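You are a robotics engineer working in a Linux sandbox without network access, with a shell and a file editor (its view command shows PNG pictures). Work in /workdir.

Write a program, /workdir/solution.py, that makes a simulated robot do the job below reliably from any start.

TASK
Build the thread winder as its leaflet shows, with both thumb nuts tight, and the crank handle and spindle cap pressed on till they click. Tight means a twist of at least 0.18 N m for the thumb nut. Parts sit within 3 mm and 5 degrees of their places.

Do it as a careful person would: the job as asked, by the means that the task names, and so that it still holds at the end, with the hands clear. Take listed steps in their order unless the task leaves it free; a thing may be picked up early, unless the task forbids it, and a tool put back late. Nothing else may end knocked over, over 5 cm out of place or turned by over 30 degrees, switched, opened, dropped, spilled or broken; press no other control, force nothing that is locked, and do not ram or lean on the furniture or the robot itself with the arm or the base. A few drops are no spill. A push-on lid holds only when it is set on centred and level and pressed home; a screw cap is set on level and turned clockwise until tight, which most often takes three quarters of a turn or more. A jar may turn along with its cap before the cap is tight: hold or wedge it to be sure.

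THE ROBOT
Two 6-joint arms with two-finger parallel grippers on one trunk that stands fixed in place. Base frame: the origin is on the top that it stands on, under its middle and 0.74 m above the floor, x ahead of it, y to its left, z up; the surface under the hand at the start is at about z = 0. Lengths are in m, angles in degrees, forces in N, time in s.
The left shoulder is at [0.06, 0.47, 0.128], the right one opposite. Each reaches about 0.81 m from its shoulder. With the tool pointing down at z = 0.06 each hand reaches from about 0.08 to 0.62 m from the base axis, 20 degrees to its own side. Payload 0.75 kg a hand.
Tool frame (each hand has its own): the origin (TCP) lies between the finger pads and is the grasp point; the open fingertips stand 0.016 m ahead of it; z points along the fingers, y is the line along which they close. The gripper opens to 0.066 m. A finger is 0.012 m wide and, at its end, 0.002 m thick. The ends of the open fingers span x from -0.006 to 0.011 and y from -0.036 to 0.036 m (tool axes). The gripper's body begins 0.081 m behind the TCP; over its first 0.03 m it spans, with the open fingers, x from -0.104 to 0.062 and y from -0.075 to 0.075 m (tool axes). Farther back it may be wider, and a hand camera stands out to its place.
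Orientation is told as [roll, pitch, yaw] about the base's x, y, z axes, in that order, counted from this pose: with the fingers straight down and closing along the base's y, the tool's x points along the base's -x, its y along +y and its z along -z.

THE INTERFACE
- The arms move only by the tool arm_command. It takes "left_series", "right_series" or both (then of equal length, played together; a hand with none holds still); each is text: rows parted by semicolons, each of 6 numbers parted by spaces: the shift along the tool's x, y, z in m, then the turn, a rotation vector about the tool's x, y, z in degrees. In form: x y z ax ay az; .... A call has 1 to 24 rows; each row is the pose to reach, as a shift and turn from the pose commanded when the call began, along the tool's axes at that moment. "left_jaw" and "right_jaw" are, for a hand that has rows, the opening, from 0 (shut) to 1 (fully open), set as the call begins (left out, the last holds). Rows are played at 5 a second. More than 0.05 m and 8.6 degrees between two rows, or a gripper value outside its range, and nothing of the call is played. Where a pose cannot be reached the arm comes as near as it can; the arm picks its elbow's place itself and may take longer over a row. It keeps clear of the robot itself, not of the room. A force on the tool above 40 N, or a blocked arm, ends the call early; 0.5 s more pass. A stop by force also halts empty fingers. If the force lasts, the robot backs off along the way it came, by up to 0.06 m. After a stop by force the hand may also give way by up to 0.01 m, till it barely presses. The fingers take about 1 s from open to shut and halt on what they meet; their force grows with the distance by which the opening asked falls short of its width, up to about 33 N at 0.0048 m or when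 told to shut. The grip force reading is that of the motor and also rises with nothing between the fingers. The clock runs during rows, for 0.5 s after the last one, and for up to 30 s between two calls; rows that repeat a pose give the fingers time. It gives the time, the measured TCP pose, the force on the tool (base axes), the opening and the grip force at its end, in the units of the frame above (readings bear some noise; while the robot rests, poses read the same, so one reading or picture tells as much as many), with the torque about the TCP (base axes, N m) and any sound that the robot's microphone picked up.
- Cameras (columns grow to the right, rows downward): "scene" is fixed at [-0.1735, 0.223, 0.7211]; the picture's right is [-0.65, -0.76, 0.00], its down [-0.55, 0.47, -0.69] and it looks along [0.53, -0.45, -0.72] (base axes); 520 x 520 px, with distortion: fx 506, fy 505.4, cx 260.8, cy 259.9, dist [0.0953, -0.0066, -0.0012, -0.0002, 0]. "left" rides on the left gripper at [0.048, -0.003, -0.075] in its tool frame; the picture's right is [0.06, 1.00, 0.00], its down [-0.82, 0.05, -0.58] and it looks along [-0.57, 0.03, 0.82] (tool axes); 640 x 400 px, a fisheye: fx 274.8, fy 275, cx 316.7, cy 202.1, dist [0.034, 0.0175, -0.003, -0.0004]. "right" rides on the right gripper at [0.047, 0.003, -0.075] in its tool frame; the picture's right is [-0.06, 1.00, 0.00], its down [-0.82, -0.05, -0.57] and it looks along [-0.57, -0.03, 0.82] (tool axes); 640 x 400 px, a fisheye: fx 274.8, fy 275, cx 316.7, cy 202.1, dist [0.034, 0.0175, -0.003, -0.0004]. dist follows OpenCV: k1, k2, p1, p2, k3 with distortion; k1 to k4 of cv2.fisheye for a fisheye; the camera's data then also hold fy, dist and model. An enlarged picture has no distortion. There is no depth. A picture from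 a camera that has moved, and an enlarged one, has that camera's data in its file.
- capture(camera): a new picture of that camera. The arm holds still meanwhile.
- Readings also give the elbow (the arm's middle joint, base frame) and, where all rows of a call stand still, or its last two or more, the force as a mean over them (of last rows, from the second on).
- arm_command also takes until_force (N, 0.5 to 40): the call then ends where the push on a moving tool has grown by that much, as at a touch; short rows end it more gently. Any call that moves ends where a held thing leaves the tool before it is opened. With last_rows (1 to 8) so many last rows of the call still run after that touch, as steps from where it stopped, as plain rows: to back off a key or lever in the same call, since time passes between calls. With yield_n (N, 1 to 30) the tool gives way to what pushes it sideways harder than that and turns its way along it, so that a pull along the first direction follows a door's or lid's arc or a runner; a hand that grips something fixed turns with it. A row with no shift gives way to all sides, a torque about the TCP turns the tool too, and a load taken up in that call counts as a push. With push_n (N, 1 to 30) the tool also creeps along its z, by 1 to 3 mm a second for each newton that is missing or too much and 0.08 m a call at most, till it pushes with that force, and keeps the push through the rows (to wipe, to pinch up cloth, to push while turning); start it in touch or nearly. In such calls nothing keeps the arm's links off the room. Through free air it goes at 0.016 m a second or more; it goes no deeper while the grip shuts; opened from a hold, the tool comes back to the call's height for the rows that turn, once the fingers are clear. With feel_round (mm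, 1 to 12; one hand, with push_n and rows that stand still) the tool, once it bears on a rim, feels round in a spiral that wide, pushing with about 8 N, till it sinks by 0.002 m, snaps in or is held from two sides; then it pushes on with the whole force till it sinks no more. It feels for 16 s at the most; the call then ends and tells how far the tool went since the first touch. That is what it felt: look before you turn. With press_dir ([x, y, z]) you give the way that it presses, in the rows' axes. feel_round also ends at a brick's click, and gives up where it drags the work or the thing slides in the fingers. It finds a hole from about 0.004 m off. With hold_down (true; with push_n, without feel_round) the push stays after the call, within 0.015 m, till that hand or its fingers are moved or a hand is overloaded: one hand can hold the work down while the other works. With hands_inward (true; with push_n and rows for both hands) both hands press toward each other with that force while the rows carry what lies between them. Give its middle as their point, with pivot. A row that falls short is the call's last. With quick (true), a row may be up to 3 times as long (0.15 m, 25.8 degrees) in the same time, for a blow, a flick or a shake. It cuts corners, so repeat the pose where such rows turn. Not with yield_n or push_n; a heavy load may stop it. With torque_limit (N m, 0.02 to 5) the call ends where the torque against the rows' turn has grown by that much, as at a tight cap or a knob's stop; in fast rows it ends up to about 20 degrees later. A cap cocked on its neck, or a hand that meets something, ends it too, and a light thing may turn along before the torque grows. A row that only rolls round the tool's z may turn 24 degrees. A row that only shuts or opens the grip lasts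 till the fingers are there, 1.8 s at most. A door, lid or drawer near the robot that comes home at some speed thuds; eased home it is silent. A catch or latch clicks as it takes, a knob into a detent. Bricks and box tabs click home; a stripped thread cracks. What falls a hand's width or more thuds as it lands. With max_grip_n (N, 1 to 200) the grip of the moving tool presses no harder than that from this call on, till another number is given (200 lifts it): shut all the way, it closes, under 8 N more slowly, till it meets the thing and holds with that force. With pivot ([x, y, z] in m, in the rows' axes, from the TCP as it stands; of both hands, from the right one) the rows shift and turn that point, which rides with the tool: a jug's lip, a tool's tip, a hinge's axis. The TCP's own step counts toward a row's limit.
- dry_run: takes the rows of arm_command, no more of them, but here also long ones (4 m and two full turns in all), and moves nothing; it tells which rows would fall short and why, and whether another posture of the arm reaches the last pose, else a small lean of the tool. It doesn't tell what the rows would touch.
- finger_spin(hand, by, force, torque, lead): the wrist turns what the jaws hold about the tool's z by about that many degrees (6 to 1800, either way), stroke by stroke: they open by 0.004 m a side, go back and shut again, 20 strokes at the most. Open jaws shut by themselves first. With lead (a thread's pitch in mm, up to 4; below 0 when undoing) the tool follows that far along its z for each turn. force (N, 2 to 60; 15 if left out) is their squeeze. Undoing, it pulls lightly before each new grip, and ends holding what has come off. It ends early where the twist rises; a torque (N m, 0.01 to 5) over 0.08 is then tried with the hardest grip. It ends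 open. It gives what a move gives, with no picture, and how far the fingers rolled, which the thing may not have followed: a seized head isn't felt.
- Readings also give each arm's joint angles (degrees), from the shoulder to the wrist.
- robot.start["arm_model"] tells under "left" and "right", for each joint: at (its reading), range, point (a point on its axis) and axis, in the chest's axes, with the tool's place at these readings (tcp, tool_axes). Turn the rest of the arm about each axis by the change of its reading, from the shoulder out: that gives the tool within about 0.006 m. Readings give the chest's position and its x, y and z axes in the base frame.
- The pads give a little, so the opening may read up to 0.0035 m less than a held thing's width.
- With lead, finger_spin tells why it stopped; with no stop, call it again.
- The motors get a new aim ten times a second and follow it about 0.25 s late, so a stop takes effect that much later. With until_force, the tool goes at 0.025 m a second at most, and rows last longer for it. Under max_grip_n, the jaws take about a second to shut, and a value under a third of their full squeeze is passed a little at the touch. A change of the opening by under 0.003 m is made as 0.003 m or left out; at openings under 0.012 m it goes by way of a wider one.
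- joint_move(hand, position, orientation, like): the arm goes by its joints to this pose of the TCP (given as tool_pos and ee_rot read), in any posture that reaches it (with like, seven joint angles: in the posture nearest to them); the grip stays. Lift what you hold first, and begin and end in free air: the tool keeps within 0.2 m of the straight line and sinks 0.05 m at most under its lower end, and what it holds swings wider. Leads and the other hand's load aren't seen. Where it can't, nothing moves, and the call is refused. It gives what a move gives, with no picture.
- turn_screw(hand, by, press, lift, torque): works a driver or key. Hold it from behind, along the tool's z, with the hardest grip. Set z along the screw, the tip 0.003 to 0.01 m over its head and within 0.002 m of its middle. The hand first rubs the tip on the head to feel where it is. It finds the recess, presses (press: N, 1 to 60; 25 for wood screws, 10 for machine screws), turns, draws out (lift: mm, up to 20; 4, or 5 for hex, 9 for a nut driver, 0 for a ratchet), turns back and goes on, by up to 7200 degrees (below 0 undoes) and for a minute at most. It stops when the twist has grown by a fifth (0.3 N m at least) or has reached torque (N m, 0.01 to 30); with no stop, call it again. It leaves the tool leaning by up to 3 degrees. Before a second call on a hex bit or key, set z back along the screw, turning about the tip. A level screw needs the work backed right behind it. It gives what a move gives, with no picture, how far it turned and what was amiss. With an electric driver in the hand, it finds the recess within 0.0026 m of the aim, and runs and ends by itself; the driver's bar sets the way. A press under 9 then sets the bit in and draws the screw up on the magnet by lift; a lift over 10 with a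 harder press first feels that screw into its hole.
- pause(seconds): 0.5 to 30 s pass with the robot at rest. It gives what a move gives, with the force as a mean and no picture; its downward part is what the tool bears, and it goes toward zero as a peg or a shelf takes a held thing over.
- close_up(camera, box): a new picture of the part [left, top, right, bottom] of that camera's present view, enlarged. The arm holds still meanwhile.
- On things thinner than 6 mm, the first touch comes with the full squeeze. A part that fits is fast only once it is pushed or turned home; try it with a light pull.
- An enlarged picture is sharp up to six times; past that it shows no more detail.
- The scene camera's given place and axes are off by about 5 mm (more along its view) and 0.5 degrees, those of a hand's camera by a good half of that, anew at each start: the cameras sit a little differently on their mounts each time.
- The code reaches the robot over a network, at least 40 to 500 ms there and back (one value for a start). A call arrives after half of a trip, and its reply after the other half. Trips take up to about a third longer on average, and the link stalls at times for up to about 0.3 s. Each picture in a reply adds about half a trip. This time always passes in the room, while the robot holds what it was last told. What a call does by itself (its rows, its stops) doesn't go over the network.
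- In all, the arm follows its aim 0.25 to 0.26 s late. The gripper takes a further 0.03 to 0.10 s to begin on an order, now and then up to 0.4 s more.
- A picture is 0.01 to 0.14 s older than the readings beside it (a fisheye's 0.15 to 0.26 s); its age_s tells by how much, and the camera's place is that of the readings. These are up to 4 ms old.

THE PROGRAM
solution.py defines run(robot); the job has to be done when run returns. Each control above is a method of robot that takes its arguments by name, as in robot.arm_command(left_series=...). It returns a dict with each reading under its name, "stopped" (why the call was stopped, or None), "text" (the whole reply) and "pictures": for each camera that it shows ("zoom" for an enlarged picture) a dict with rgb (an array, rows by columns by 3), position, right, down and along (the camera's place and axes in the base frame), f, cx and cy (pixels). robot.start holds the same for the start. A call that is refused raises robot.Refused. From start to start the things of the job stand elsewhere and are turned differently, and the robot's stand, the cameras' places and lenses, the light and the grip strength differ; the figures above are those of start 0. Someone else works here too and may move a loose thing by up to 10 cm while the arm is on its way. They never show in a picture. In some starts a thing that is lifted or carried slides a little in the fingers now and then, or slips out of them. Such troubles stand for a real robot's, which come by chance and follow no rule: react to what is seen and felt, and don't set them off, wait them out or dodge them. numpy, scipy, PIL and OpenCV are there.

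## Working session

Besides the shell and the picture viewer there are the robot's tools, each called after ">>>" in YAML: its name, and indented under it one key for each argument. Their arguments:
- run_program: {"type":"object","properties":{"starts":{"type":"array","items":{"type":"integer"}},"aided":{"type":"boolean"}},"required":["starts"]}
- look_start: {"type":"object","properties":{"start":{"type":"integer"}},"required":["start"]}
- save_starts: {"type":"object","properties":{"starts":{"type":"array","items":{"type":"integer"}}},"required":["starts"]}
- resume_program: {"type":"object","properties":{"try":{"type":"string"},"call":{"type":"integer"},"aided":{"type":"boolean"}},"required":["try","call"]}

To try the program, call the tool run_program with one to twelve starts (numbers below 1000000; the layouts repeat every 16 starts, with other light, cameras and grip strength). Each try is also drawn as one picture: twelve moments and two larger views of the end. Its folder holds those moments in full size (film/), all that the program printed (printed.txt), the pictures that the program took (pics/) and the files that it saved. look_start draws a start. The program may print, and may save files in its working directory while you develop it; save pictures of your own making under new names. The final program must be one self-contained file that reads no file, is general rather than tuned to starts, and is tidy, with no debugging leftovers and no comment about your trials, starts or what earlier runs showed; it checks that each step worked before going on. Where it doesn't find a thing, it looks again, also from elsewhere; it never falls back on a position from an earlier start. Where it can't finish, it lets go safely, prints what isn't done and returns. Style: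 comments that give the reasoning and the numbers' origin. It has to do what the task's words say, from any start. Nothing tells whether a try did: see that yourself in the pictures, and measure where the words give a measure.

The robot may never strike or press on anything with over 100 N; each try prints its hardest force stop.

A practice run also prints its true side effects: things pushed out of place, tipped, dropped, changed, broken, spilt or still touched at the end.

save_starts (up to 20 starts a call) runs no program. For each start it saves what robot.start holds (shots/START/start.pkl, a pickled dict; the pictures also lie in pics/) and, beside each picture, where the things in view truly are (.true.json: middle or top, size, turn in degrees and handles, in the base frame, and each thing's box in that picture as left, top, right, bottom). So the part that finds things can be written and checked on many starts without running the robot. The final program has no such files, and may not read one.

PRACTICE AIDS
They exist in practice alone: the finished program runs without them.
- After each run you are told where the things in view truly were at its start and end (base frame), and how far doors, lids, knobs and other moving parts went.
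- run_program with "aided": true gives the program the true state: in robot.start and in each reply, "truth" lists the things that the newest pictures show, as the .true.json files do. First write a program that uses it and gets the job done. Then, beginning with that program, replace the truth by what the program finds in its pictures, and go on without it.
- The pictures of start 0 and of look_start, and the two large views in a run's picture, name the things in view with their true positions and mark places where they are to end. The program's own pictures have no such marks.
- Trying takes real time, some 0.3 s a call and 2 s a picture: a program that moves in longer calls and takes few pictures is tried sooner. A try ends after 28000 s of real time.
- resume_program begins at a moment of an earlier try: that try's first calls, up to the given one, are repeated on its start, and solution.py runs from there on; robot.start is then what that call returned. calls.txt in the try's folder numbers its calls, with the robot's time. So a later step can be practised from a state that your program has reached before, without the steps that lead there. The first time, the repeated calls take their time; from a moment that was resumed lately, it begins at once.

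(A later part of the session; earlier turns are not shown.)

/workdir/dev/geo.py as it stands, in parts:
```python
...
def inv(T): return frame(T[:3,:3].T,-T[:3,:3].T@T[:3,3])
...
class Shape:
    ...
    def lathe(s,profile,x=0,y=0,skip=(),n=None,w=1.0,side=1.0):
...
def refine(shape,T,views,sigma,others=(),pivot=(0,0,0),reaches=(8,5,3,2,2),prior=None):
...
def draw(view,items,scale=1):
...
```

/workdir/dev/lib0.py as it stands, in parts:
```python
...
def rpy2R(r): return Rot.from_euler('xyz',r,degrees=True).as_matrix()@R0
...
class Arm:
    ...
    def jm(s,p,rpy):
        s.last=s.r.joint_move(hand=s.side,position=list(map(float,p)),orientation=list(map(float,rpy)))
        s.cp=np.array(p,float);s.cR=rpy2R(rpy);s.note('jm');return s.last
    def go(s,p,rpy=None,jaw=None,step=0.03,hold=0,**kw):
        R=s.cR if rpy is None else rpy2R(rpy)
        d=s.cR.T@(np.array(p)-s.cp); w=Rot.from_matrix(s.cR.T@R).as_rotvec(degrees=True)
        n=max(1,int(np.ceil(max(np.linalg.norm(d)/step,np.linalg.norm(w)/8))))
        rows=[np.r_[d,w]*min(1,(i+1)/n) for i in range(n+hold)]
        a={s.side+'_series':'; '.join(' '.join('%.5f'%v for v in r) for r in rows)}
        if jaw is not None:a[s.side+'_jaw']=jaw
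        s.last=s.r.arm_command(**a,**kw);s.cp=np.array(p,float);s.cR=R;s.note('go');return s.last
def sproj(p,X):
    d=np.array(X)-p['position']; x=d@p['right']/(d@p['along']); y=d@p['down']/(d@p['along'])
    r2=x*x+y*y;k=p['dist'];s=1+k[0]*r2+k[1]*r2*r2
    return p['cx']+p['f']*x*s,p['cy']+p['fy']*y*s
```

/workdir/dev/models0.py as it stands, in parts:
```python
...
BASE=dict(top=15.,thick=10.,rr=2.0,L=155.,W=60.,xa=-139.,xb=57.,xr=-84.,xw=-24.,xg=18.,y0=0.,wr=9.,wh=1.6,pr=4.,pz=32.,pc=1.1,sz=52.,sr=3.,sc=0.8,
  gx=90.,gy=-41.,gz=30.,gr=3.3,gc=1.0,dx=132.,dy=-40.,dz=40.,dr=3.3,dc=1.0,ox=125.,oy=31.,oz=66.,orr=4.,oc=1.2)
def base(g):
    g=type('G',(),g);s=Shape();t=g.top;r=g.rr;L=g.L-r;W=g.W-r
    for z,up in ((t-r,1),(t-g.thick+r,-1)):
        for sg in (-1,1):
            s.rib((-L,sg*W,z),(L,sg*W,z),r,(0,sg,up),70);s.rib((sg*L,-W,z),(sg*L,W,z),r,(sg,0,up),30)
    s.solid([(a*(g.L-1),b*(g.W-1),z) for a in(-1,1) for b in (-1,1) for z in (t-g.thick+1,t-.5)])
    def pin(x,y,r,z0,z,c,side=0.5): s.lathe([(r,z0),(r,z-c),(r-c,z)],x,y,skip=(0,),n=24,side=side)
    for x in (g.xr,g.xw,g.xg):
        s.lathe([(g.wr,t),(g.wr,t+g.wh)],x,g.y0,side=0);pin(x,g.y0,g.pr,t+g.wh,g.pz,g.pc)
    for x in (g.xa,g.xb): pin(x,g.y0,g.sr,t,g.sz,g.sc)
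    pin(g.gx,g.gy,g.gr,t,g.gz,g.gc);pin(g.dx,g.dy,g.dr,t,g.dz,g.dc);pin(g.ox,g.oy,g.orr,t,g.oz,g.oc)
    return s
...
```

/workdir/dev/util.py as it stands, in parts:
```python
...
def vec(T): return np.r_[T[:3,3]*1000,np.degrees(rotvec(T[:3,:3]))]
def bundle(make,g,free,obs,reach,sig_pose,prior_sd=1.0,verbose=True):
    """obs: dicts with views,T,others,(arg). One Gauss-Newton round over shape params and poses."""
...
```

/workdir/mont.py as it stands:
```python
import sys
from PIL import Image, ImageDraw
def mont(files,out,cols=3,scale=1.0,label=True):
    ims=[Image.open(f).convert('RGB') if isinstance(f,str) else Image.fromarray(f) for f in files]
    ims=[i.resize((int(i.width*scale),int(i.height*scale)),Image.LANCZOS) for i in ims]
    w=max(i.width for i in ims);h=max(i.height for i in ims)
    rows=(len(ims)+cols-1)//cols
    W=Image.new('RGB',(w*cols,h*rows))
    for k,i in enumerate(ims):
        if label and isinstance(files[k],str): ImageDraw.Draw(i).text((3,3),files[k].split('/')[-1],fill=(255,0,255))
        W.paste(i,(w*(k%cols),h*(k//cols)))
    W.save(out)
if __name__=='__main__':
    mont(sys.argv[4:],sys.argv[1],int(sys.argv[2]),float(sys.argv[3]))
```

View /workdir/pics/a.png

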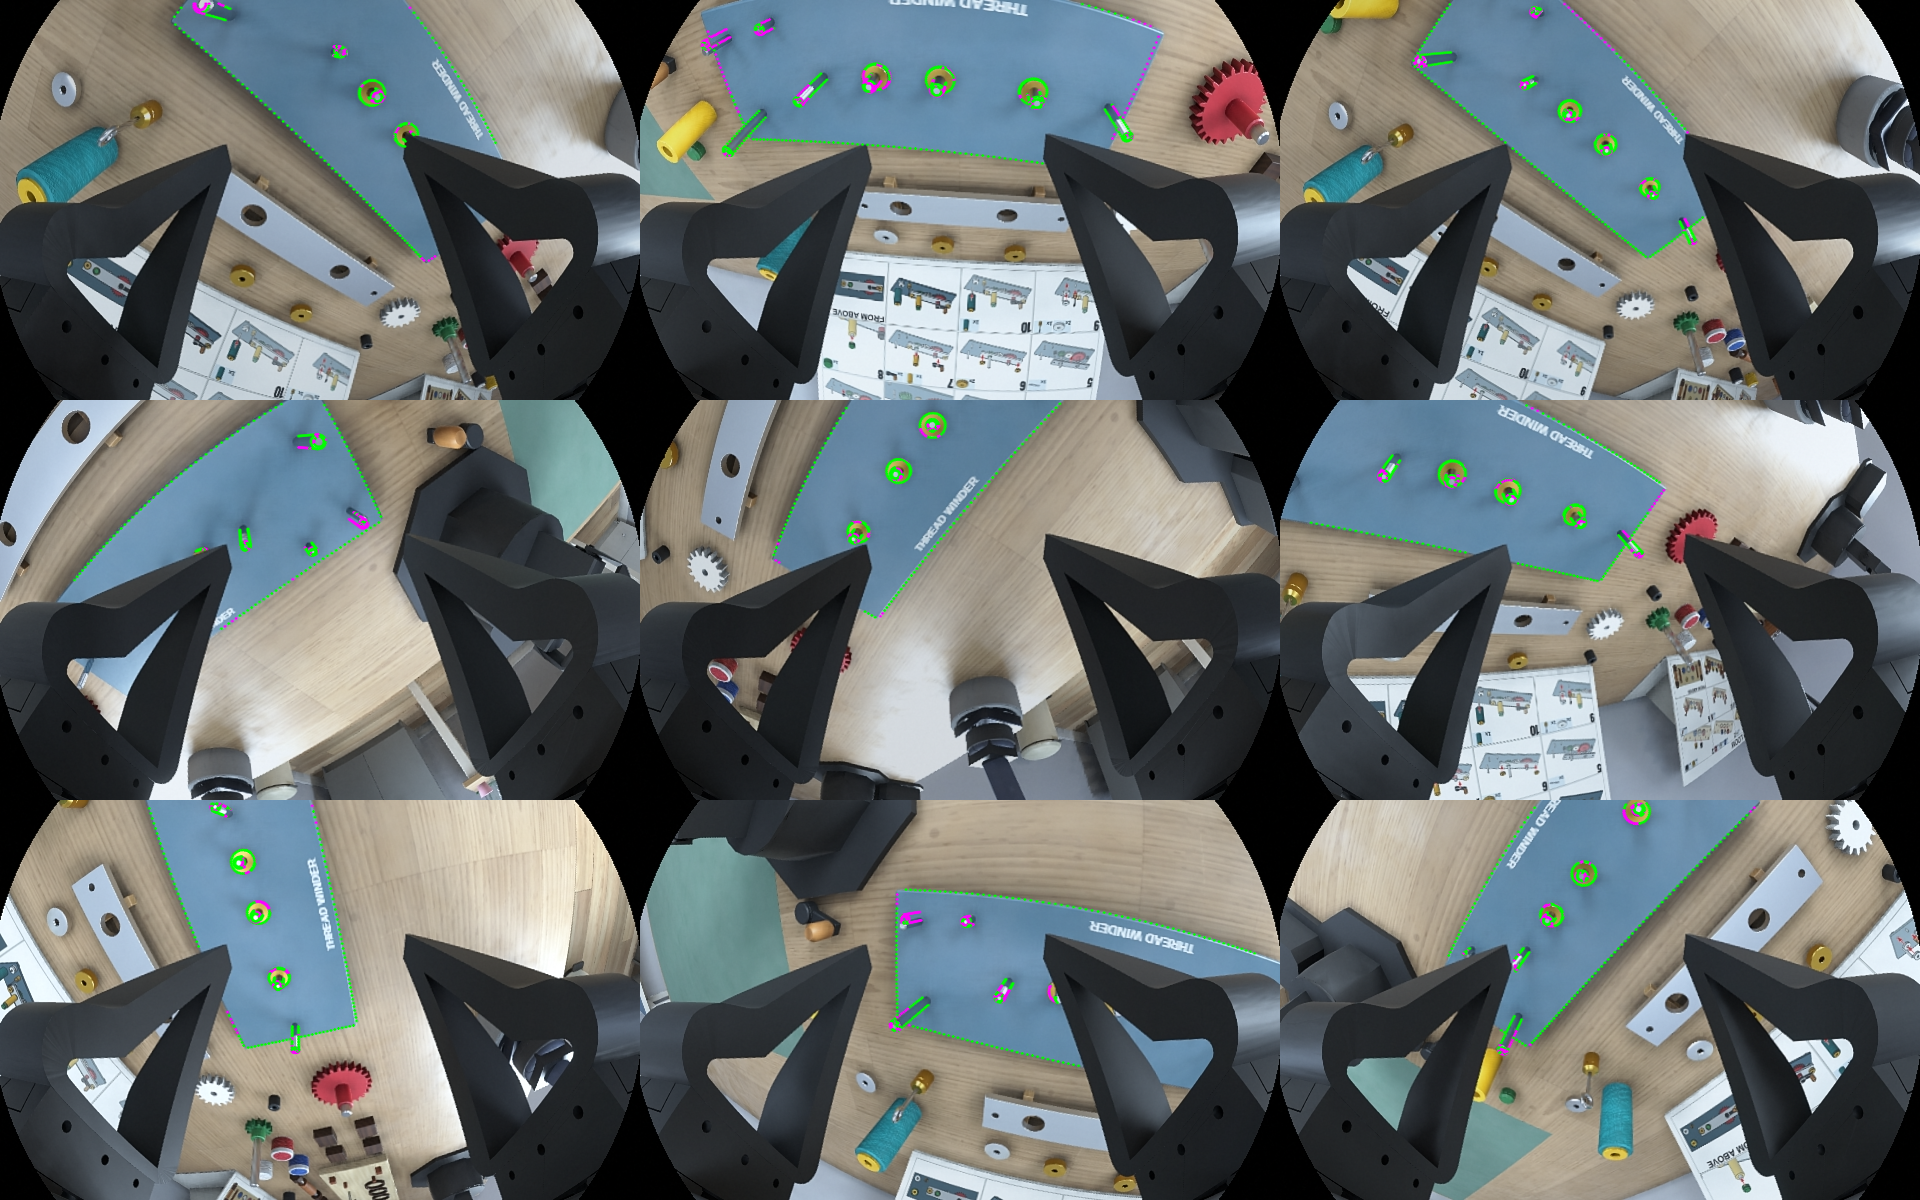

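```bash
cd /workdir; cat > /tmp/t.py <<'E'
exec(open('/workdir/dev/util.py').read())
from models0 import *
import geo
obs=pickle.load(open('/tmp/obs.pkl','rb'))
g=dict(BASE);g['dx']=130;g['dy']=-38
sig=[.01,.01,.01,.05,.05,.05]
f1=['xa','xb','xr','xw','xg','gx','gy','gz','dx','dy','dz','ox','oy','oz','sz','pz']
for reach in (16,16,16,12,12,10,8,6): bundle(base,g,f1,obs,reach,sig)
print({k:round(v,2) for k,v in g.items()})
f2=[k for k in g if k not in('top','L')]
for reach in (5,4,4,3,3,3,2,2,2): bundle(base,g,f2,obs,reach,sig)
print({k:round(v,2) for k,v in g.items()})
sh=base(g)
mont([draw(v,[(sh,o['T'],o['others'])]) for o in (obs[1],obs[14],obs[28]) for v in o['views']],'/workdir/pics/a.png',3)
for o in obs:
    for v in o['views']+[o['fe']]: v.cache={}
pickle.dump((g,obs),open('/tmp/obs2.pkl','wb'))
E
time python3 /tmp/t.py
```

```text
reach 16 n 30086 med 1.703 step 2.291
reach 16 n 29728 med 0.997 step 0.768
reach 16 n 29525 med 0.864 step 0.666
reach 12 n 29485 med 0.753 step 0.437
reach 12 n 29723 med 0.681 step 0.393
reach 10 n 29725 med 0.626 step 0.63
reach 8 n 29724 med 0.576 step 0.394
reach 6 n 29724 med 0.528 step 0.203
{'top': 15.0, 'thick': 10.0, 'rr': 2.0, 'L': 155.0, 'W': 60.0, 'xa': -137.56, 'xb': 57.98, 'xr': -83.08, 'xw': -22.49, 'xg': 20.04, 'y0': 0.0, 'wr': 9.0, 'wh': 1.6, 'pr': 4.0, 'pz': 30.4, 'pc': 1.1, 'sz': 50.39, 'sr': 3.0, 'sc': 0.8, 'gx': 90.71, 'gy': -42.04, 'gz': 27.78, 'gr': 3.3, 'gc': 1.0, 'dx': 133.05, 'dy': -36.03, 'dz': 38.92, 'dr': 3.3, 'dc': 1.0, 'ox': 125.16, 'oy': 30.47, 'oz': 64.47, 'orr': 4.0, 'oc': 1.2}
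reach 5 n 29673 med 0.492 step 1.451
reach 4 n 29644 med 0.366 step 0.424
reach 4 n 29679 med 0.339 step 0.178
reach 3 n 29521 med 0.328 step 0.119
reach 3 n 29516 med 0.317 step 0.063
reach 3 n 29505 med 0.312 step 0.043
reach 2 n 29175 med 0.307 step 0.093
reach 2 n 29153 med 0.298 step 0.058
reach 2 n 29157 med 0.294 step 0.045
{'top': 15.0, 'thick': 7.62, 'rr': 1.6, 'L': 155.0, 'W': 59.86, 'xa': -137.09, 'xb': 57.9, 'xr': -82.78, 'xw': -22.29, 'xg': 20.14, 'y0': 0.34, 'wr': 8.82, 'wh': 1.71, 'pr': 4.01, 'pz': 31.13, 'pc': 1.19, 'sz': 51.35, 'sr': 2.94, 'sc': 0.94, 'gx': 90.58, 'gy': -41.75, 'gz': 29.24, 'gr': 3.02, 'gc': 1.03, 'dx': 132.79, 'dy': -35.68, 'dz': 39.8, 'dr': 2.91, 'dc': 0.03, 'ox': 124.83, 'oy': 30.61, 'oz': 64.99, 'orr': 4.02, 'oc': 1.0}
real	1m48.657s
user	1m58.579s
sys	0m0.657s
```

View /workdir/pics/a.png

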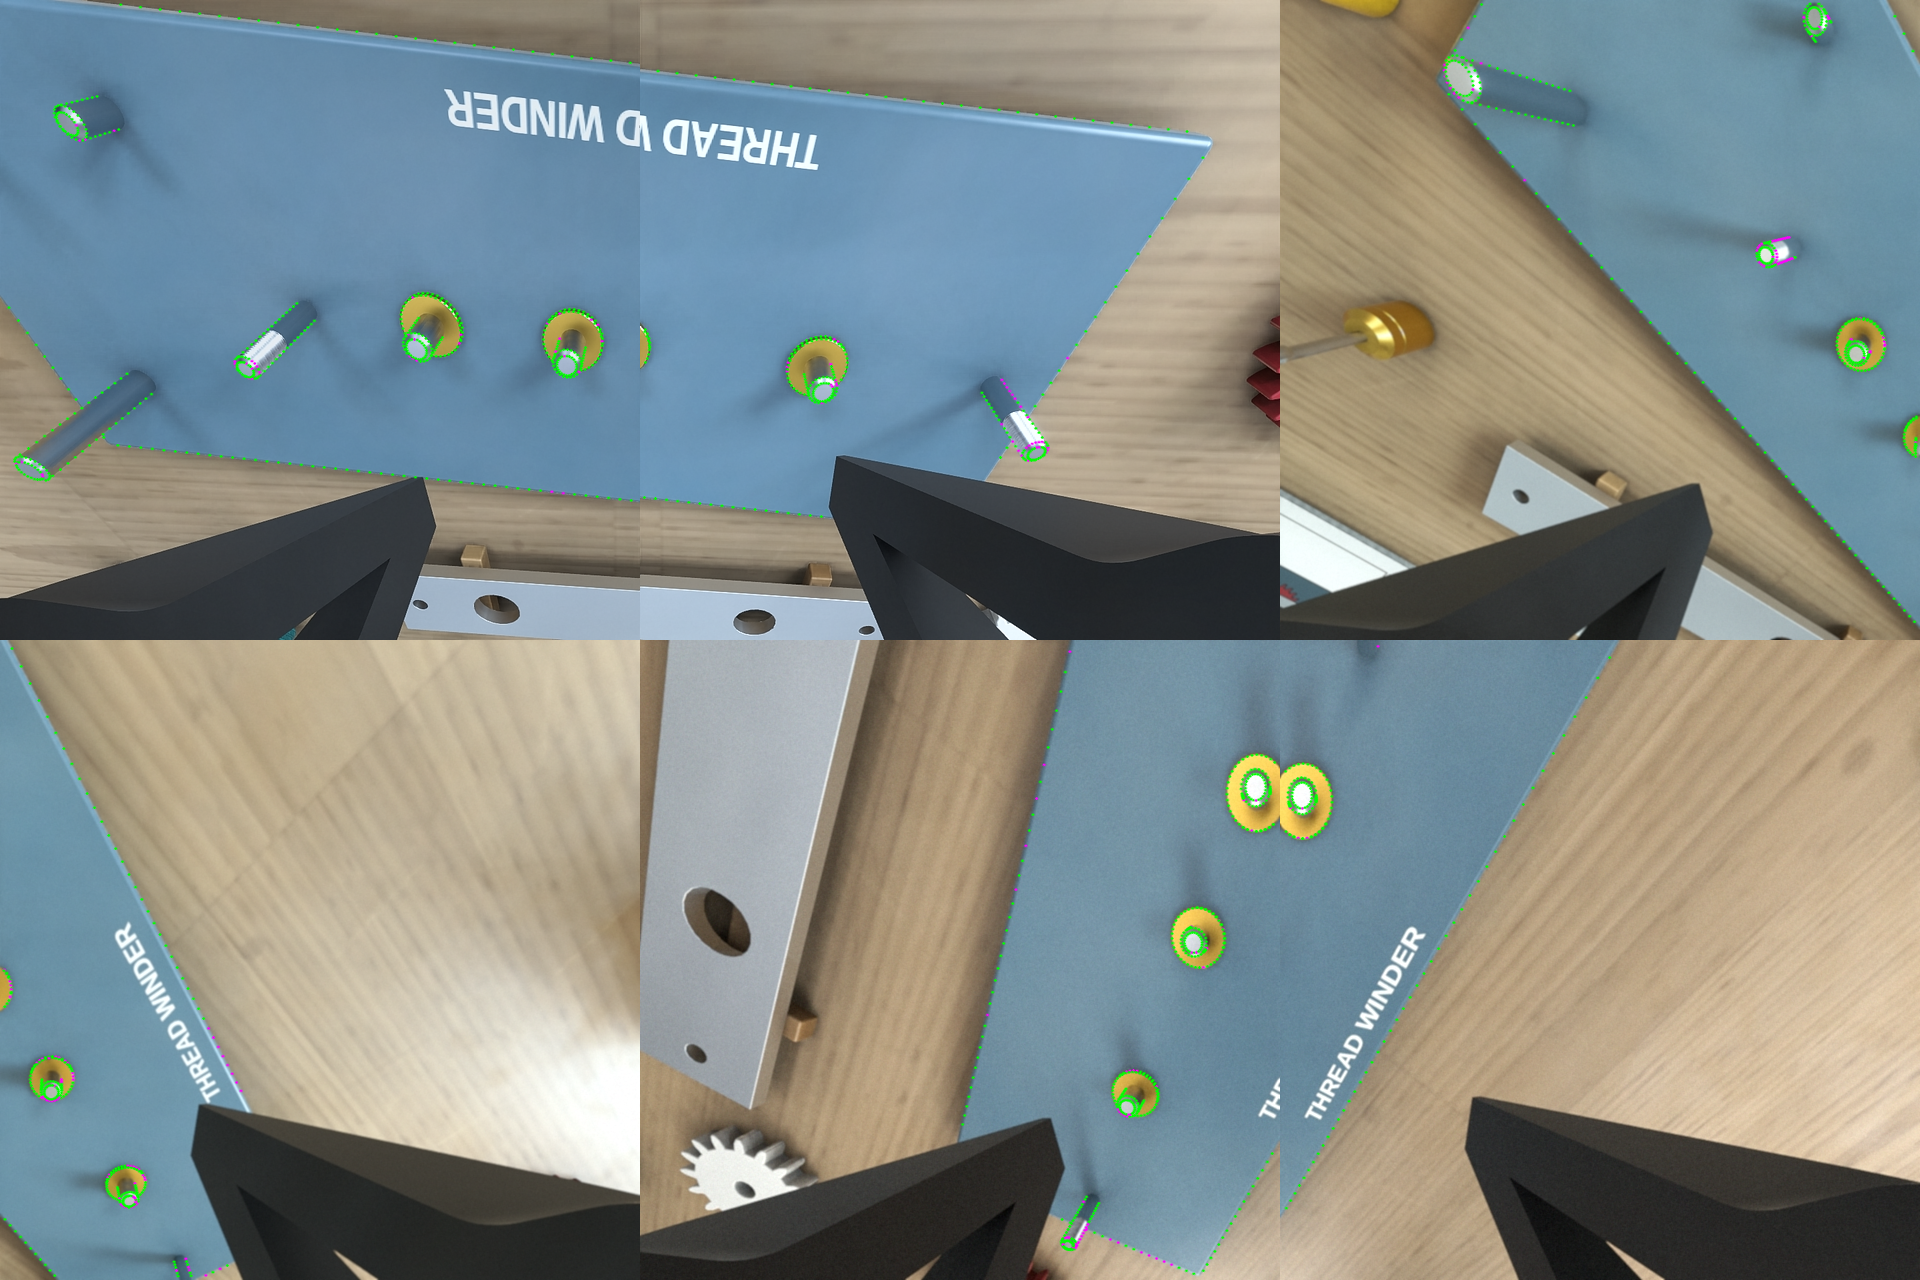

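```bash
cd /workdir; cat > /tmp/t.py <<'E'
exec(open('/workdir/dev/util.py').read())
from models0 import *
import geo
g,obs=pickle.load(open('/tmp/obs2.pkl','rb'))
g['dz']=40.8;g['dc']=1.0
sig=[.01,.01,.01,.05,.05,.05]
f2=[k for k in g if k not in('top','L')]
obs=obs[::2]
for off in (-0.5,0):
    geo.OFF=off
    for reach in (3,3,2,2): bundle(base,g,f2,obs,reach,sig)
    print({k:round(v,2) for k,v in g.items()})
    sh=base(g);D=[];Q=[]
    for o in obs:
        T,q,_=refine(sh,o['T'],[o['fe']],sig,o['others'],reaches=(3,2,2,2));Q.append(q)
        C=o['fe'].pose
        D.append(vec(inv(inv(o['T'])@C)@(inv(T)@C)))
    print(np.mean(Q),np.mean(D,0),np.std(D,0))
E
time python3 /tmp/t.py
```

```text
reach 3 n 15390 med 0.52 step 0.705
reach 3 n 15400 med 0.308 step 0.42
reach 2 n 15262 med 0.285 step 0.379
reach 2 n 15265 med 0.274 step 0.605
{'top': 15.0, 'thick': 8.37, 'rr': 3.71, 'L': 155.0, 'W': 59.88, 'xa': -136.9, 'xb': 57.81, 'xr': -82.69, 'xw': -22.3, 'xg': 20.07, 'y0': 0.31, 'wr': 8.8, 'wh': 0.67, 'pr': 4.0, 'pz': 29.88, 'pc': 1.17, 'sz': 50.13, 'sr': 2.94, 'sc': 0.94, 'gx': 90.47, 'gy': -41.73, 'gz': 27.96, 'gr': 3.02, 'gc': 1.03, 'dx': 132.54, 'dy': -35.72, 'dz': 39.98, 'dr': 3.0, 'dc': 1.01, 'ox': 124.82, 'oy': 30.68, 'oz': 63.42, 'orr': 4.03, 'oc': 1.01}
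0.7929133417632267 [-0.254  1.177 -1.218  0.076  0.053  0.062] [0.931 1.103 1.391 0.314 0.191 0.143]
reach 3 n 15362 med 0.5 step 0.482
reach 3 n 15379 med 0.271 step 0.227
reach 2 n 15245 med 0.251 step 0.109
reach 2 n 15235 med 0.243 step 0.057
{'top': 15.0, 'thick': 8.69, 'rr': 4.57, 'L': 155.0, 'W': 59.88, 'xa': -136.85, 'xb': 57.88, 'xr': -82.61, 'xw': -22.2, 'xg': 20.19, 'y0': 0.33, 'wr': 8.81, 'wh': 0.03, 'pr': 4.0, 'pz': 29.26, 'pc': 1.17, 'sz': 49.58, 'sr': 2.94, 'sc': 0.94, 'gx': 90.54, 'gy': -41.69, 'gz': 27.38, 'gr': 3.02, 'gc': 1.03, 'dx': 132.54, 'dy': -35.68, 'dz': 39.47, 'dr': 3.0, 'dc': 1.0, 'ox': 124.85, 'oy': 30.7, 'oz': 62.8, 'orr': 4.02, 'oc': 1.01}
0.7945495558177093 [-0.451  1.12  -1.203 -0.     0.155  0.096] [0.848 1.149 1.386 0.293 0.17  0.13 ]
real	0m33.813s
user	0m39.851s
sys	0m0.382s
```

```bash
cd /workdir; python3 - <<'E'
import re
s=open('/workdir/dev/models0.py').read()
s=s.replace("s.lathe([(g.wr,t),(g.wr,t+g.wh)],x,g.y0,side=0)","s.lathe([(g.wr,t),(g.wr,t+g.wh)],x,g.y0,side=0)")
open('/workdir/dev/models0.py','w').write(s)
E
cat > /tmp/t.py <<'E'
exec(open('/workdir/dev/util.py').read())
from models0 import *
import geo
g,obs=pickle.load(open('/tmp/obs2.pkl','rb'))
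g['dz']=40.8;g['dc']=1.0;g['rr']=1.5;g['thick']=8;g['wh']=1.8
sig=[.01,.01,.01,.05,.05,.05]
f2=[k for k in g if k not in('top','L','rr','wh')]
obs=obs[::2]
for off in (-0.5,0):
    geo.OFF=off
    for reach in (3,3,2,2,2): bundle(base,g,f2,obs,reach,sig)
    print({k:round(v,2) for k,v in g.items()})
    sh=base(g);D=[];Q=[]
    for o in obs:
        T,q,_=refine(sh,o['T'],[o['fe']],sig,o['others'],reaches=(3,2,2,2));Q.append(q)
        C=o['fe'].pose
        D.append(vec(inv(inv(o['T'])@C)@(inv(T)@C)))
    print(np.mean(Q),np.mean(D,0),np.std(D,0))
print(np.array(D))
o=obs[2];v=o['views'][1]
a=draw(o['fe'],[(sh,refine(sh,o['T'],[o['fe']],sig,o['others'],reaches=(3,2,2,2))[0],o['others'])],3)
b=draw(v,[(sh,o['T'],o['others'])],3)
mont([a[:600,600:1700],b[700:1300,0:1100]],'/workdir/pics/a.png',1)
E
time python3 /tmp/t.py
```

```text
reach 3 n 15386 med 0.516 step 0.501
reach 3 n 15392 med 0.311 step 0.476
reach 2 n 15261 med 0.286 step 0.339
reach 2 n 15247 med 0.281 step 0.325
reach 2 n 15244 med 0.278 step 0.318
{'top': 15.0, 'thick': 9.96, 'rr': 1.5, 'L': 155.0, 'W': 59.79, 'xa': -137.14, 'xb': 57.96, 'xr': -82.82, 'xw': -22.3, 'xg': 20.15, 'y0': 0.41, 'wr': 8.79, 'wh': 1.8, 'pr': 4.0, 'pz': 31.0, 'pc': 1.17, 'sz': 51.25, 'sr': 2.94, 'sc': 0.94, 'gx': 90.67, 'gy': -41.73, 'gz': 29.08, 'gr': 3.02, 'gc': 1.03, 'dx': 132.85, 'dy': -35.7, 'dz': 41.05, 'dr': 3.01, 'dc': 1.01, 'ox': 125.21, 'oy': 30.92, 'oz': 64.37, 'orr': 4.04, 'oc': 1.01}
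0.7879008885726563 [-0.331  1.13  -1.255  0.059  0.072  0.073] [0.871 1.065 1.399 0.307 0.173 0.137]
reach 3 n 15370 med 0.522 step 0.427
reach 3 n 15386 med 0.31 step 0.448
reach 2 n 15260 med 0.287 step 0.333
reach 2 n 15250 med 0.28 step 0.318
reach 2 n 15256 med 0.28 step 0.315
{'top': 15.0, 'thick': 11.8, 'rr': 1.5, 'L': 155.0, 'W': 59.76, 'xa': -137.13, 'xb': 58.03, 'xr': -82.75, 'xw': -22.21, 'xg': 20.25, 'y0': 0.44, 'wr': 8.79, 'wh': 1.8, 'pr': 4.01, 'pz': 30.96, 'pc': 1.18, 'sz': 51.26, 'sr': 2.94, 'sc': 0.93, 'gx': 90.73, 'gy': -41.69, 'gz': 29.06, 'gr': 3.02, 'gc': 1.03, 'dx': 132.87, 'dy': -35.66, 'dz': 41.04, 'dr': 3.01, 'dc': 1.0, 'ox': 125.24, 'oy': 30.94, 'oz': 64.36, 'orr': 4.04, 'oc': 1.01}
0.7871296663831306 [-0.462  1.1   -1.206 -0.004  0.159  0.096] [0.817 1.127 1.39  0.295 0.162 0.127]
[[-0.16   0.67  -0.194  0.088  0.1    0.108]
 [-0.74   1.229 -0.885  0.059  0.259  0.102]
 [ 0.439  0.917 -0.759  0.074  0.005 -0.034]
 [-0.543  0.095 -0.696 -0.095  0.224  0.127]
 [-0.501  1.585 -0.036  0.315  0.182 -0.025]
 [-0.321  0.76  -0.082  0.109  0.116  0.051]
 [ 0.242 -0.358 -2.541 -0.832  0.053  0.017]
 [-2.808  2.778 -3.163 -0.033  0.63   0.393]
 [ 0.426  1.587 -3.78  -0.183 -0.055  0.067]
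 [-2.357  2.661 -5.155 -0.278  0.399  0.366]
 [ 0.599  3.458 -2.187  0.295 -0.049 -0.048]
 [-0.35   2.925 -3.292 -0.034  0.077  0.106]
 [-0.425  0.447  0.013  0.056  0.123  0.124]
 [-0.744  1.07  -0.185  0.16   0.309  0.088]
 [-0.224 -0.973 -0.895 -0.401  0.118  0.045]
 [-1.201  1.061 -0.81   0.054  0.305  0.15 ]
 [ 0.139  0.951  0.161  0.17   0.041 -0.058]
 [-0.239  0.997 -0.538  0.073  0.157  0.081]
 [-1.05   2.14   0.5    0.697  0.231  0.401]
 [-0.358  1.606 -0.647  0.207  0.153  0.084]
 [-0.622 -1.181 -1.435 -0.533  0.194  0.16 ]
 [-1.118  0.136 -0.821 -0.124  0.357  0.065]
 [ 0.509  1.125 -0.917  0.06  -0.05   0.002]
 [ 0.328  0.717 -0.596  0.006 -0.058 -0.058]]
real	0m37.711s
user	0m42.102s
sys	0m0.379s
```

View /workdir/pics/a.png

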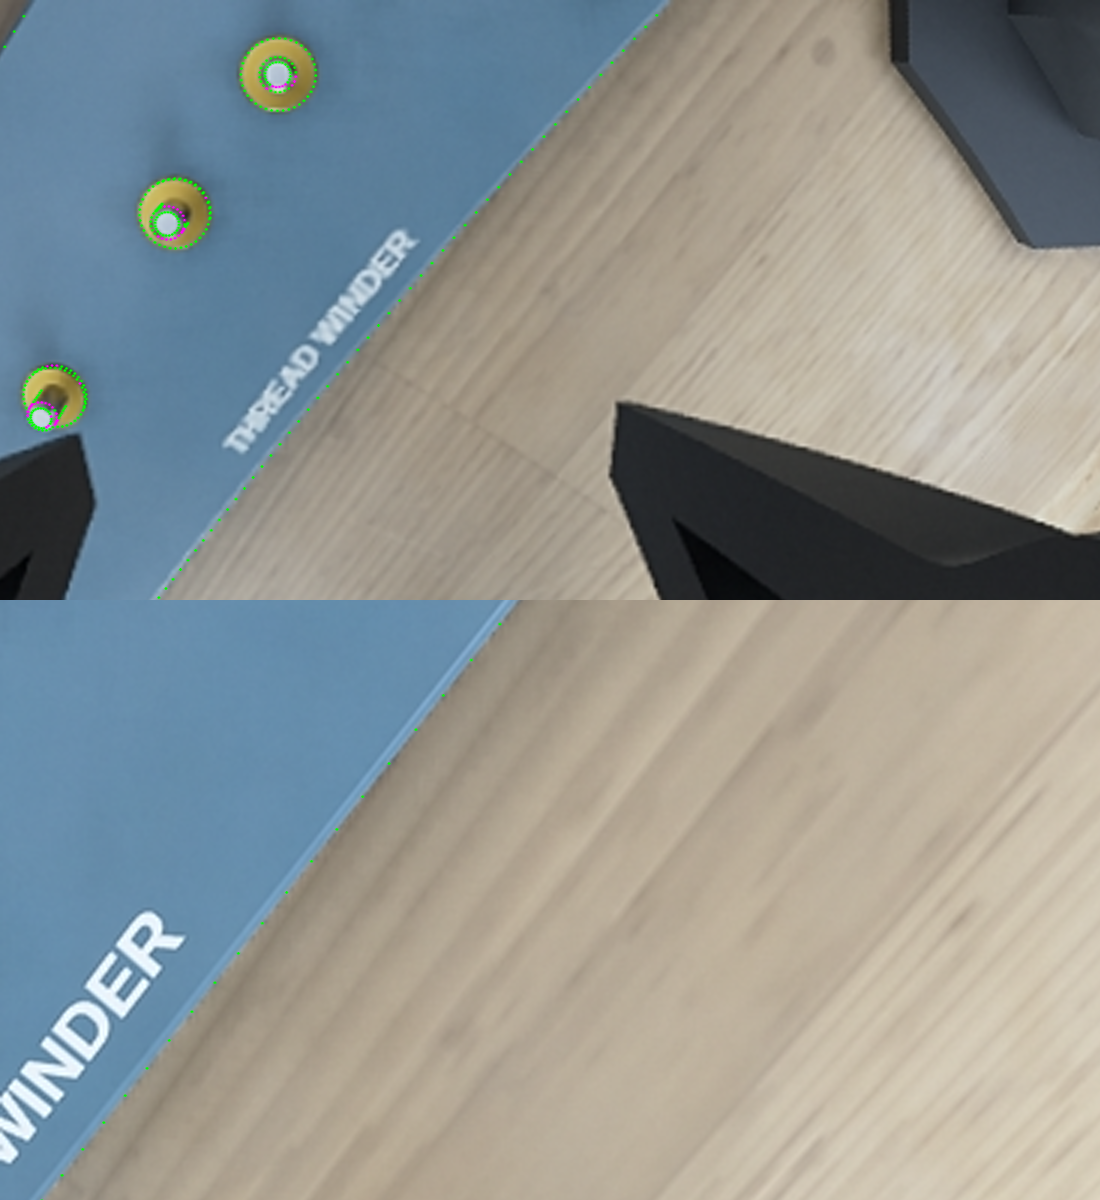

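```bash
cd /workdir; cat > solution.py <<'E'
import sys; sys.path.insert(0,'/workdir/dev')
from lib0 import *
def run(robot):
    a=Arm(robot,'right'); out=[]; parts=[]; fing=[]
    B=np.array([t for t in robot.start['truth'] if t['name']=='winder base'][0]['centre']);B[2]=0.015
    rng=np.random.default_rng(int(B[0]*1000))
    l=Arm(robot,'left'); l.jm([0.3,0.5,0.3],[0,0,0]); a.jm([0.35,-0.3,0.42],[0,0,0])
    p=robot.start['pictures']['scene']
    for t in robot.start['truth']:
        if t['name']=='winder base': continue
        offs=[0] if t['name']!='bridge plate' else [-0.07,0.07]
        for o in offs:
            u,v=sproj(p,np.array(t['centre'])+[0,o,0])
            if 44<u<476 and 44<v<476:
                parts.append((t,robot.close_up(camera='scene',box=[int(u-43),int(v-43),int(u+44),int(v+44)])['pictures']['zoom']))
    a.jm([B[0],B[1],0.2],[0,0,0])
    for j in (1,0.7,0.4,0.2,0):
        r=a.go(a.cp,jaw=j,hold=8)
        fing.append((r,robot.close_up(camera='right',box=[190,90,450,350])['pictures']['zoom']))
    a.go(a.cp,jaw=1,hold=4)
    n=0
    while n<60:
        X=np.array([rng.uniform(0.13,0.45),rng.uniform(-0.48,0.03),rng.uniform(0.13,0.24)])
        if n<20: X=np.array([B[0]+rng.uniform(-.04,.04),B[1]+rng.uniform(-.12,.12),rng.uniform(0.1,0.16)])
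        if not 0.19<np.hypot(X[0]-0.06,X[1]+0.47)<0.56: continue
        rpy=[rng.uniform(-25,25),rng.uniform(-25,25),rng.uniform(-110,170)]
        if n%2==0 or n<20: rpy[0]=rpy[1]=0
        R=rpy2R(rpy); c=X+R@[0.047,0,-0.075]; d=R.T@(B-c); d/=np.linalg.norm(d)
        if n>=20 and not(-0.55<d[0]<-0.0 and abs(d[1])<0.4 and d[2]>0): continue
        if n<20 and not(-0.5<d[0]<0.0): continue
        dd=rng.normal(size=3)*0.012
        if n%3==0: dd=np.array([0,0,0.03])
        r0=np.array(rpy)+[0,0,rng.choice([-6,6])]
        try: a.jm(X+dd,r0)
        except robot.Refused as e: continue
        r0=a.last
        r=a.go(X,rpy,hold=3)
        z=[robot.capture(camera='right')]
        out.append(dict(cp=a.cp,cR=a.cR,r=r,z=z,r0=r0));n+=1
    pickle.dump((robot.start,out,parts,fing),open('out.pkl','wb'))
E
```

```text
(no output)
```

>>> run_program:
  starts: [5,3,6,2]
  aided: true

```text
start 5: the program crashed; ended at 2 s after 2 calls; force stops 0; side effects: none; picture: runs/009_start5/film.png
truly, at the start (base frame, m): winder base middle [0.238, -0.233, 0.033], turned -95.0 degrees; large red gear middle [0.231, 0.021, 0.026], turned -97.0 degrees; white gear middle [0.389, -0.024, 0.006], turned -114.0 degrees; green spindle gear middle [0.373, 0.077, 0.05], turned -86.0 degrees; bridge plate middle [0.371, -0.196, 0.014], turned -92.0 degrees; spacer sleeve middle [0.461, -0.011, 0.009], turned -93.0 degrees; spacer sleeve middle [0.323, 0.022, 0.009], turned -103.0 degrees; empty yellow core middle [0.255, -0.452, 0.031], turned -92.0 degrees; thread guide middle [0.353, -0.374, 0.036], turned -102.0 degrees; tension disc middle [0.44, -0.289, 0.005], turned -81.0 degrees; tension disc middle [0.383, -0.458, 0.005], turned -112.0 degrees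; teal thread spool middle [0.41, -0.403, 0.046], turned -94.0 degrees; thumb nut middle [0.459, -0.131, 0.007], turned 92.0 degrees; thumb nut middle [0.448, -0.219, 0.007], turned 93.0 degrees; crank handle middle [0.186, -0.486, 0.019], turned -117.0 degrees; spindle cap middle [0.299, -0.507, 0.008], turned 79.0 degrees
truly, at the end (base frame, m): winder base middle [0.238, -0.233, 0.033], turned -95.0 degrees; large red gear middle [0.231, 0.021, 0.026], turned -97.0 degrees; white gear middle [0.389, -0.024, 0.006], turned -114.0 degrees; green spindle gear middle [0.373, 0.077, 0.05], turned -86.0 degrees; bridge plate middle [0.371, -0.196, 0.014], turned -92.0 degrees; spacer sleeve middle [0.461, -0.011, 0.009], turned -93.0 degrees; spacer sleeve middle [0.323, 0.022, 0.009], turned -103.0 degrees; empty yellow core middle [0.255, -0.452, 0.031], turned -92.0 degrees; thread guide middle [0.353, -0.374, 0.036], turned -102.0 degrees; tension disc middle [0.44, -0.289, 0.005], turned -81.0 degrees; tension disc middle [0.383, -0.458, 0.005], turned -112.0 degrees; teal thread spool middle [0.41, -0.403, 0.046], turned -94.0 degrees; thumb nut middle [0.459, -0.131, 0.007], turned 92.0 degrees; thumb nut middle [0.448, -0.219, 0.007], turned 93.0 degrees; crank handle middle [0.186, -0.486, 0.019], turned -117.0 degrees; spindle cap middle [0.299, -0.507, 0.008], turned 79.0 degrees
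Traceback (most recent call last):
  File "solution.py", line 7, in run
    l=Arm(robot,'left'); l.jm([0.3,0.5,0.3],[0,0,0]); a.jm([0.35,-0.3,0.42],[0,0,0])
                                                      ~~~~^^^^^^^^^^^^^^^^^^^^^^^^^^
  File "/workdir/dev/lib0.py", line 16, in jm
    s.last=s.r.joint_move(hand=s.side,position=list(map(float,p)),orientation=list(map(float,rpy)))
           ~~~~~~~~~~~~~~^^^^^^^^^^^^^^^^^^^^^^^^^^^^^^^^^^^^^^^^^^^^^^^^^^^^^^^^^^^^^^^^^^^^^^^^^^
Refused: it found no way there; nothing moved

start 3: the program crashed; ended at 3 s after 2 calls; force stops 0; side effects: none; picture: runs/009_start3/film.png
truly, at the start (base frame, m): winder base middle [0.243, -0.222, 0.033], turned -79.0 degrees; large red gear middle [0.212, -0.001, 0.026], turned -92.0 degrees; white gear middle [0.326, 0.007, 0.006], turned -70.0 degrees; green spindle gear middle [0.463, 0.077, 0.05], turned -59.0 degrees; bridge plate middle [0.399, -0.163, 0.014], turned -88.0 degrees; spacer sleeve middle [0.443, 0.008, 0.009], turned -127.0 degrees; spacer sleeve middle [0.478, -0.071, 0.009], turned -88.0 degrees; empty yellow core middle [0.194, -0.469, 0.031], turned -70.0 degrees; thread guide middle [0.409, -0.462, 0.036], turned -76.0 degrees; tension disc middle [0.467, -0.251, 0.005], turned -77.0 degrees; tension disc middle [0.469, -0.402, 0.005], turned -98.0 degrees; teal thread spool middle [0.379, -0.342, 0.046], turned -54.0 degrees; thumb nut middle [0.464, -0.15, 0.007], turned 81.0 degrees; thumb nut middle [0.472, -0.197, 0.007], turned 87.0 degrees; crank handle middle [0.339, -0.505, 0.019], turned -125.0 degrees; spindle cap middle [0.314, -0.43, 0.008], turned 52.0 degrees
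truly, at the end (base frame, m): winder base middle [0.243, -0.222, 0.033], turned -79.0 degrees; large red gear middle [0.212, -0.001, 0.026], turned -92.0 degrees; white gear middle [0.326, 0.007, 0.006], turned -70.0 degrees; green spindle gear middle [0.463, 0.077, 0.05], turned -59.0 degrees; bridge plate middle [0.399, -0.163, 0.014], turned -88.0 degrees; spacer sleeve middle [0.443, 0.008, 0.009], turned -127.0 degrees; spacer sleeve middle [0.478, -0.071, 0.009], turned -88.0 degrees; empty yellow core middle [0.194, -0.469, 0.031], turned -70.0 degrees; thread guide middle [0.409, -0.462, 0.036], turned -76.0 degrees; tension disc middle [0.467, -0.251, 0.005], turned -77.0 degrees; tension disc middle [0.469, -0.402, 0.005], turned -98.0 degrees; teal thread spool middle [0.379, -0.342, 0.046], turned -54.0 degrees; thumb nut middle [0.464, -0.15, 0.007], turned 81.0 degrees; thumb nut middle [0.472, -0.197, 0.007], turned 87.0 degrees; crank handle middle [0.339, -0.505, 0.019], turned -125.0 degrees; spindle cap middle [0.314, -0.43, 0.008], turned 52.0 degrees
Traceback (most recent call last):
  File "solution.py", line 7, in run
    l=Arm(robot,'left'); l.jm([0.3,0.5,0.3],[0,0,0]); a.jm([0.35,-0.3,0.42],[0,0,0])
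                                                      ~~~~^^^^^^^^^^^^^^^^^^^^^^^^^^
  File "/workdir/dev/lib0.py", line 16, in jm
    s.last=s.r.joint_move(hand=s.side,position=list(map(float,p)),orientation=list(map(float,rpy)))
           ~~~~~~~~~~~~~~^^^^^^^^^^^^^^^^^^^^^^^^^^^^^^^^^^^^^^^^^^^^^^^^^^^^^^^^^^^^^^^^^^^^^^^^^^
Refused: it found no way there; nothing moved

start 6: the program crashed; ended at 2 s after 2 calls; force stops 0; side effects: none; picture: runs/009_start6/film.png
truly, at the start (base frame, m): winder base middle [0.231, -0.203, 0.033], turned -85.0 degrees; large red gear middle [0.151, 0.032, 0.026], turned -123.0 degrees; white gear middle [0.28, 0.025, 0.006], turned -119.0 degrees; green spindle gear middle [0.435, 0.04, 0.05], turned -94.0 degrees; bridge plate middle [0.374, -0.184, 0.014], turned -102.0 degrees; spacer sleeve middle [0.346, 0.045, 0.009], turned -96.0 degrees; spacer sleeve middle [0.431, -0.034, 0.009], turned -112.0 degrees; empty yellow core middle [0.317, -0.399, 0.031], turned -97.0 degrees; thread guide middle [0.338, -0.446, 0.036], turned -77.0 degrees; tension disc middle [0.463, -0.259, 0.005], turned -92.0 degrees; tension disc middle [0.374, -0.392, 0.005], turned -104.0 degrees; teal thread spool middle [0.438, -0.442, 0.046], turned -123.0 degrees; thumb nut middle [0.462, -0.142, 0.007], turned 88.0 degrees; thumb nut middle [0.448, -0.211, 0.007], turned 96.0 degrees; crank handle middle [0.191, -0.436, 0.019], turned -101.0 degrees; spindle cap middle [0.264, -0.438, 0.008], turned 64.0 degrees
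truly, at the end (base frame, m): winder base middle [0.231, -0.203, 0.033], turned -85.0 degrees; large red gear middle [0.151, 0.032, 0.026], turned -123.0 degrees; white gear middle [0.28, 0.025, 0.006], turned -119.0 degrees; green spindle gear middle [0.435, 0.04, 0.05], turned -94.0 degrees; bridge plate middle [0.374, -0.184, 0.014], turned -102.0 degrees; spacer sleeve middle [0.346, 0.045, 0.009], turned -96.0 degrees; spacer sleeve middle [0.431, -0.034, 0.009], turned -112.0 degrees; empty yellow core middle [0.317, -0.399, 0.031], turned -97.0 degrees; thread guide middle [0.338, -0.446, 0.036], turned -77.0 degrees; tension disc middle [0.463, -0.259, 0.005], turned -92.0 degrees; tension disc middle [0.374, -0.392, 0.005], turned -104.0 degrees; teal thread spool middle [0.438, -0.442, 0.046], turned -123.0 degrees; thumb nut middle [0.462, -0.142, 0.007], turned 88.0 degrees; thumb nut middle [0.448, -0.211, 0.007], turned 96.0 degrees; crank handle middle [0.191, -0.436, 0.019], turned -101.0 degrees; spindle cap middle [0.264, -0.438, 0.008], turned 64.0 degrees
Traceback (most recent call last):
  File "solution.py", line 7, in run
    l=Arm(robot,'left'); l.jm([0.3,0.5,0.3],[0,0,0]); a.jm([0.35,-0.3,0.42],[0,0,0])
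                                                      ~~~~^^^^^^^^^^^^^^^^^^^^^^^^^^
  File "/workdir/dev/lib0.py", line 16, in jm
    s.last=s.r.joint_move(hand=s.side,position=list(map(float,p)),orientation=list(map(float,rpy)))
           ~~~~~~~~~~~~~~^^^^^^^^^^^^^^^^^^^^^^^^^^^^^^^^^^^^^^^^^^^^^^^^^^^^^^^^^^^^^^^^^^^^^^^^^^
Refused: it found no way there; nothing moved

start 2: the program crashed; ended at 3 s after 2 calls; force stops 0; side effects: none; picture: runs/009_start2/film.png
truly, at the start (base frame, m): winder base middle [0.25, -0.224, 0.033], turned -82.0 degrees; large red gear middle [0.239, 0.011, 0.026], turned -89.0 degrees; white gear middle [0.361, 0.005, 0.006], turned -87.0 degrees; green spindle gear middle [0.431, 0.036, 0.05], turned -97.0 degrees; bridge plate middle [0.38, -0.154, 0.014], turned -91.0 degrees; spacer sleeve middle [0.442, -0.032, 0.009], turned -100.0 degrees; spacer sleeve middle [0.473, -0.086, 0.009], turned -97.0 degrees; empty yellow core middle [0.316, -0.421, 0.031], turned -110.0 degrees; thread guide middle [0.34, -0.495, 0.036], turned -82.0 degrees; tension disc middle [0.395, -0.373, 0.005], turned -95.0 degrees; tension disc middle [0.432, -0.313, 0.005], turned -97.0 degrees; teal thread spool middle [0.464, -0.412, 0.046], turned -82.0 degrees; thumb nut middle [0.468, -0.125, 0.007], turned 88.0 degrees; thumb nut middle [0.457, -0.194, 0.007], turned 104.0 degrees; crank handle middle [0.197, -0.502, 0.019], turned -86.0 degrees; spindle cap middle [0.263, -0.466, 0.008], turned 91.0 degrees
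truly, at the end (base frame, m): winder base middle [0.25, -0.224, 0.033], turned -82.0 degrees; large red gear middle [0.239, 0.011, 0.026], turned -89.0 degrees; white gear middle [0.361, 0.005, 0.006], turned -87.0 degrees; green spindle gear middle [0.431, 0.036, 0.05], turned -97.0 degrees; bridge plate middle [0.38, -0.154, 0.014], turned -91.0 degrees; spacer sleeve middle [0.442, -0.032, 0.009], turned -100.0 degrees; spacer sleeve middle [0.473, -0.086, 0.009], turned -97.0 degrees; empty yellow core middle [0.316, -0.421, 0.031], turned -110.0 degrees; thread guide middle [0.34, -0.495, 0.036], turned -82.0 degrees; tension disc middle [0.395, -0.373, 0.005], turned -95.0 degrees; tension disc middle [0.432, -0.313, 0.005], turned -97.0 degrees; teal thread spool middle [0.464, -0.412, 0.046], turned -82.0 degrees; thumb nut middle [0.468, -0.125, 0.007], turned 88.0 degrees; thumb nut middle [0.457, -0.194, 0.007], turned 104.0 degrees; crank handle middle [0.197, -0.502, 0.019], turned -86.0 degrees; spindle cap middle [0.263, -0.466, 0.008], turned 91.0 degrees
Traceback (most recent call last):
  File "solution.py", line 7, in run
    l=Arm(robot,'left'); l.jm([0.3,0.5,0.3],[0,0,0]); a.jm([0.35,-0.3,0.42],[0,0,0])
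                                                      ~~~~^^^^^^^^^^^^^^^^^^^^^^^^^^
  File "/workdir/dev/lib0.py", line 16, in jm
    s.last=s.r.joint_move(hand=s.side,position=list(map(float,p)),orientation=list(map(float,rpy)))
           ~~~~~~~~~~~~~~^^^^^^^^^^^^^^^^^^^^^^^^^^^^^^^^^^^^^^^^^^^^^^^^^^^^^^^^^^^^^^^^^^^^^^^^^^
Refused: it found no way there; nothing moved
```

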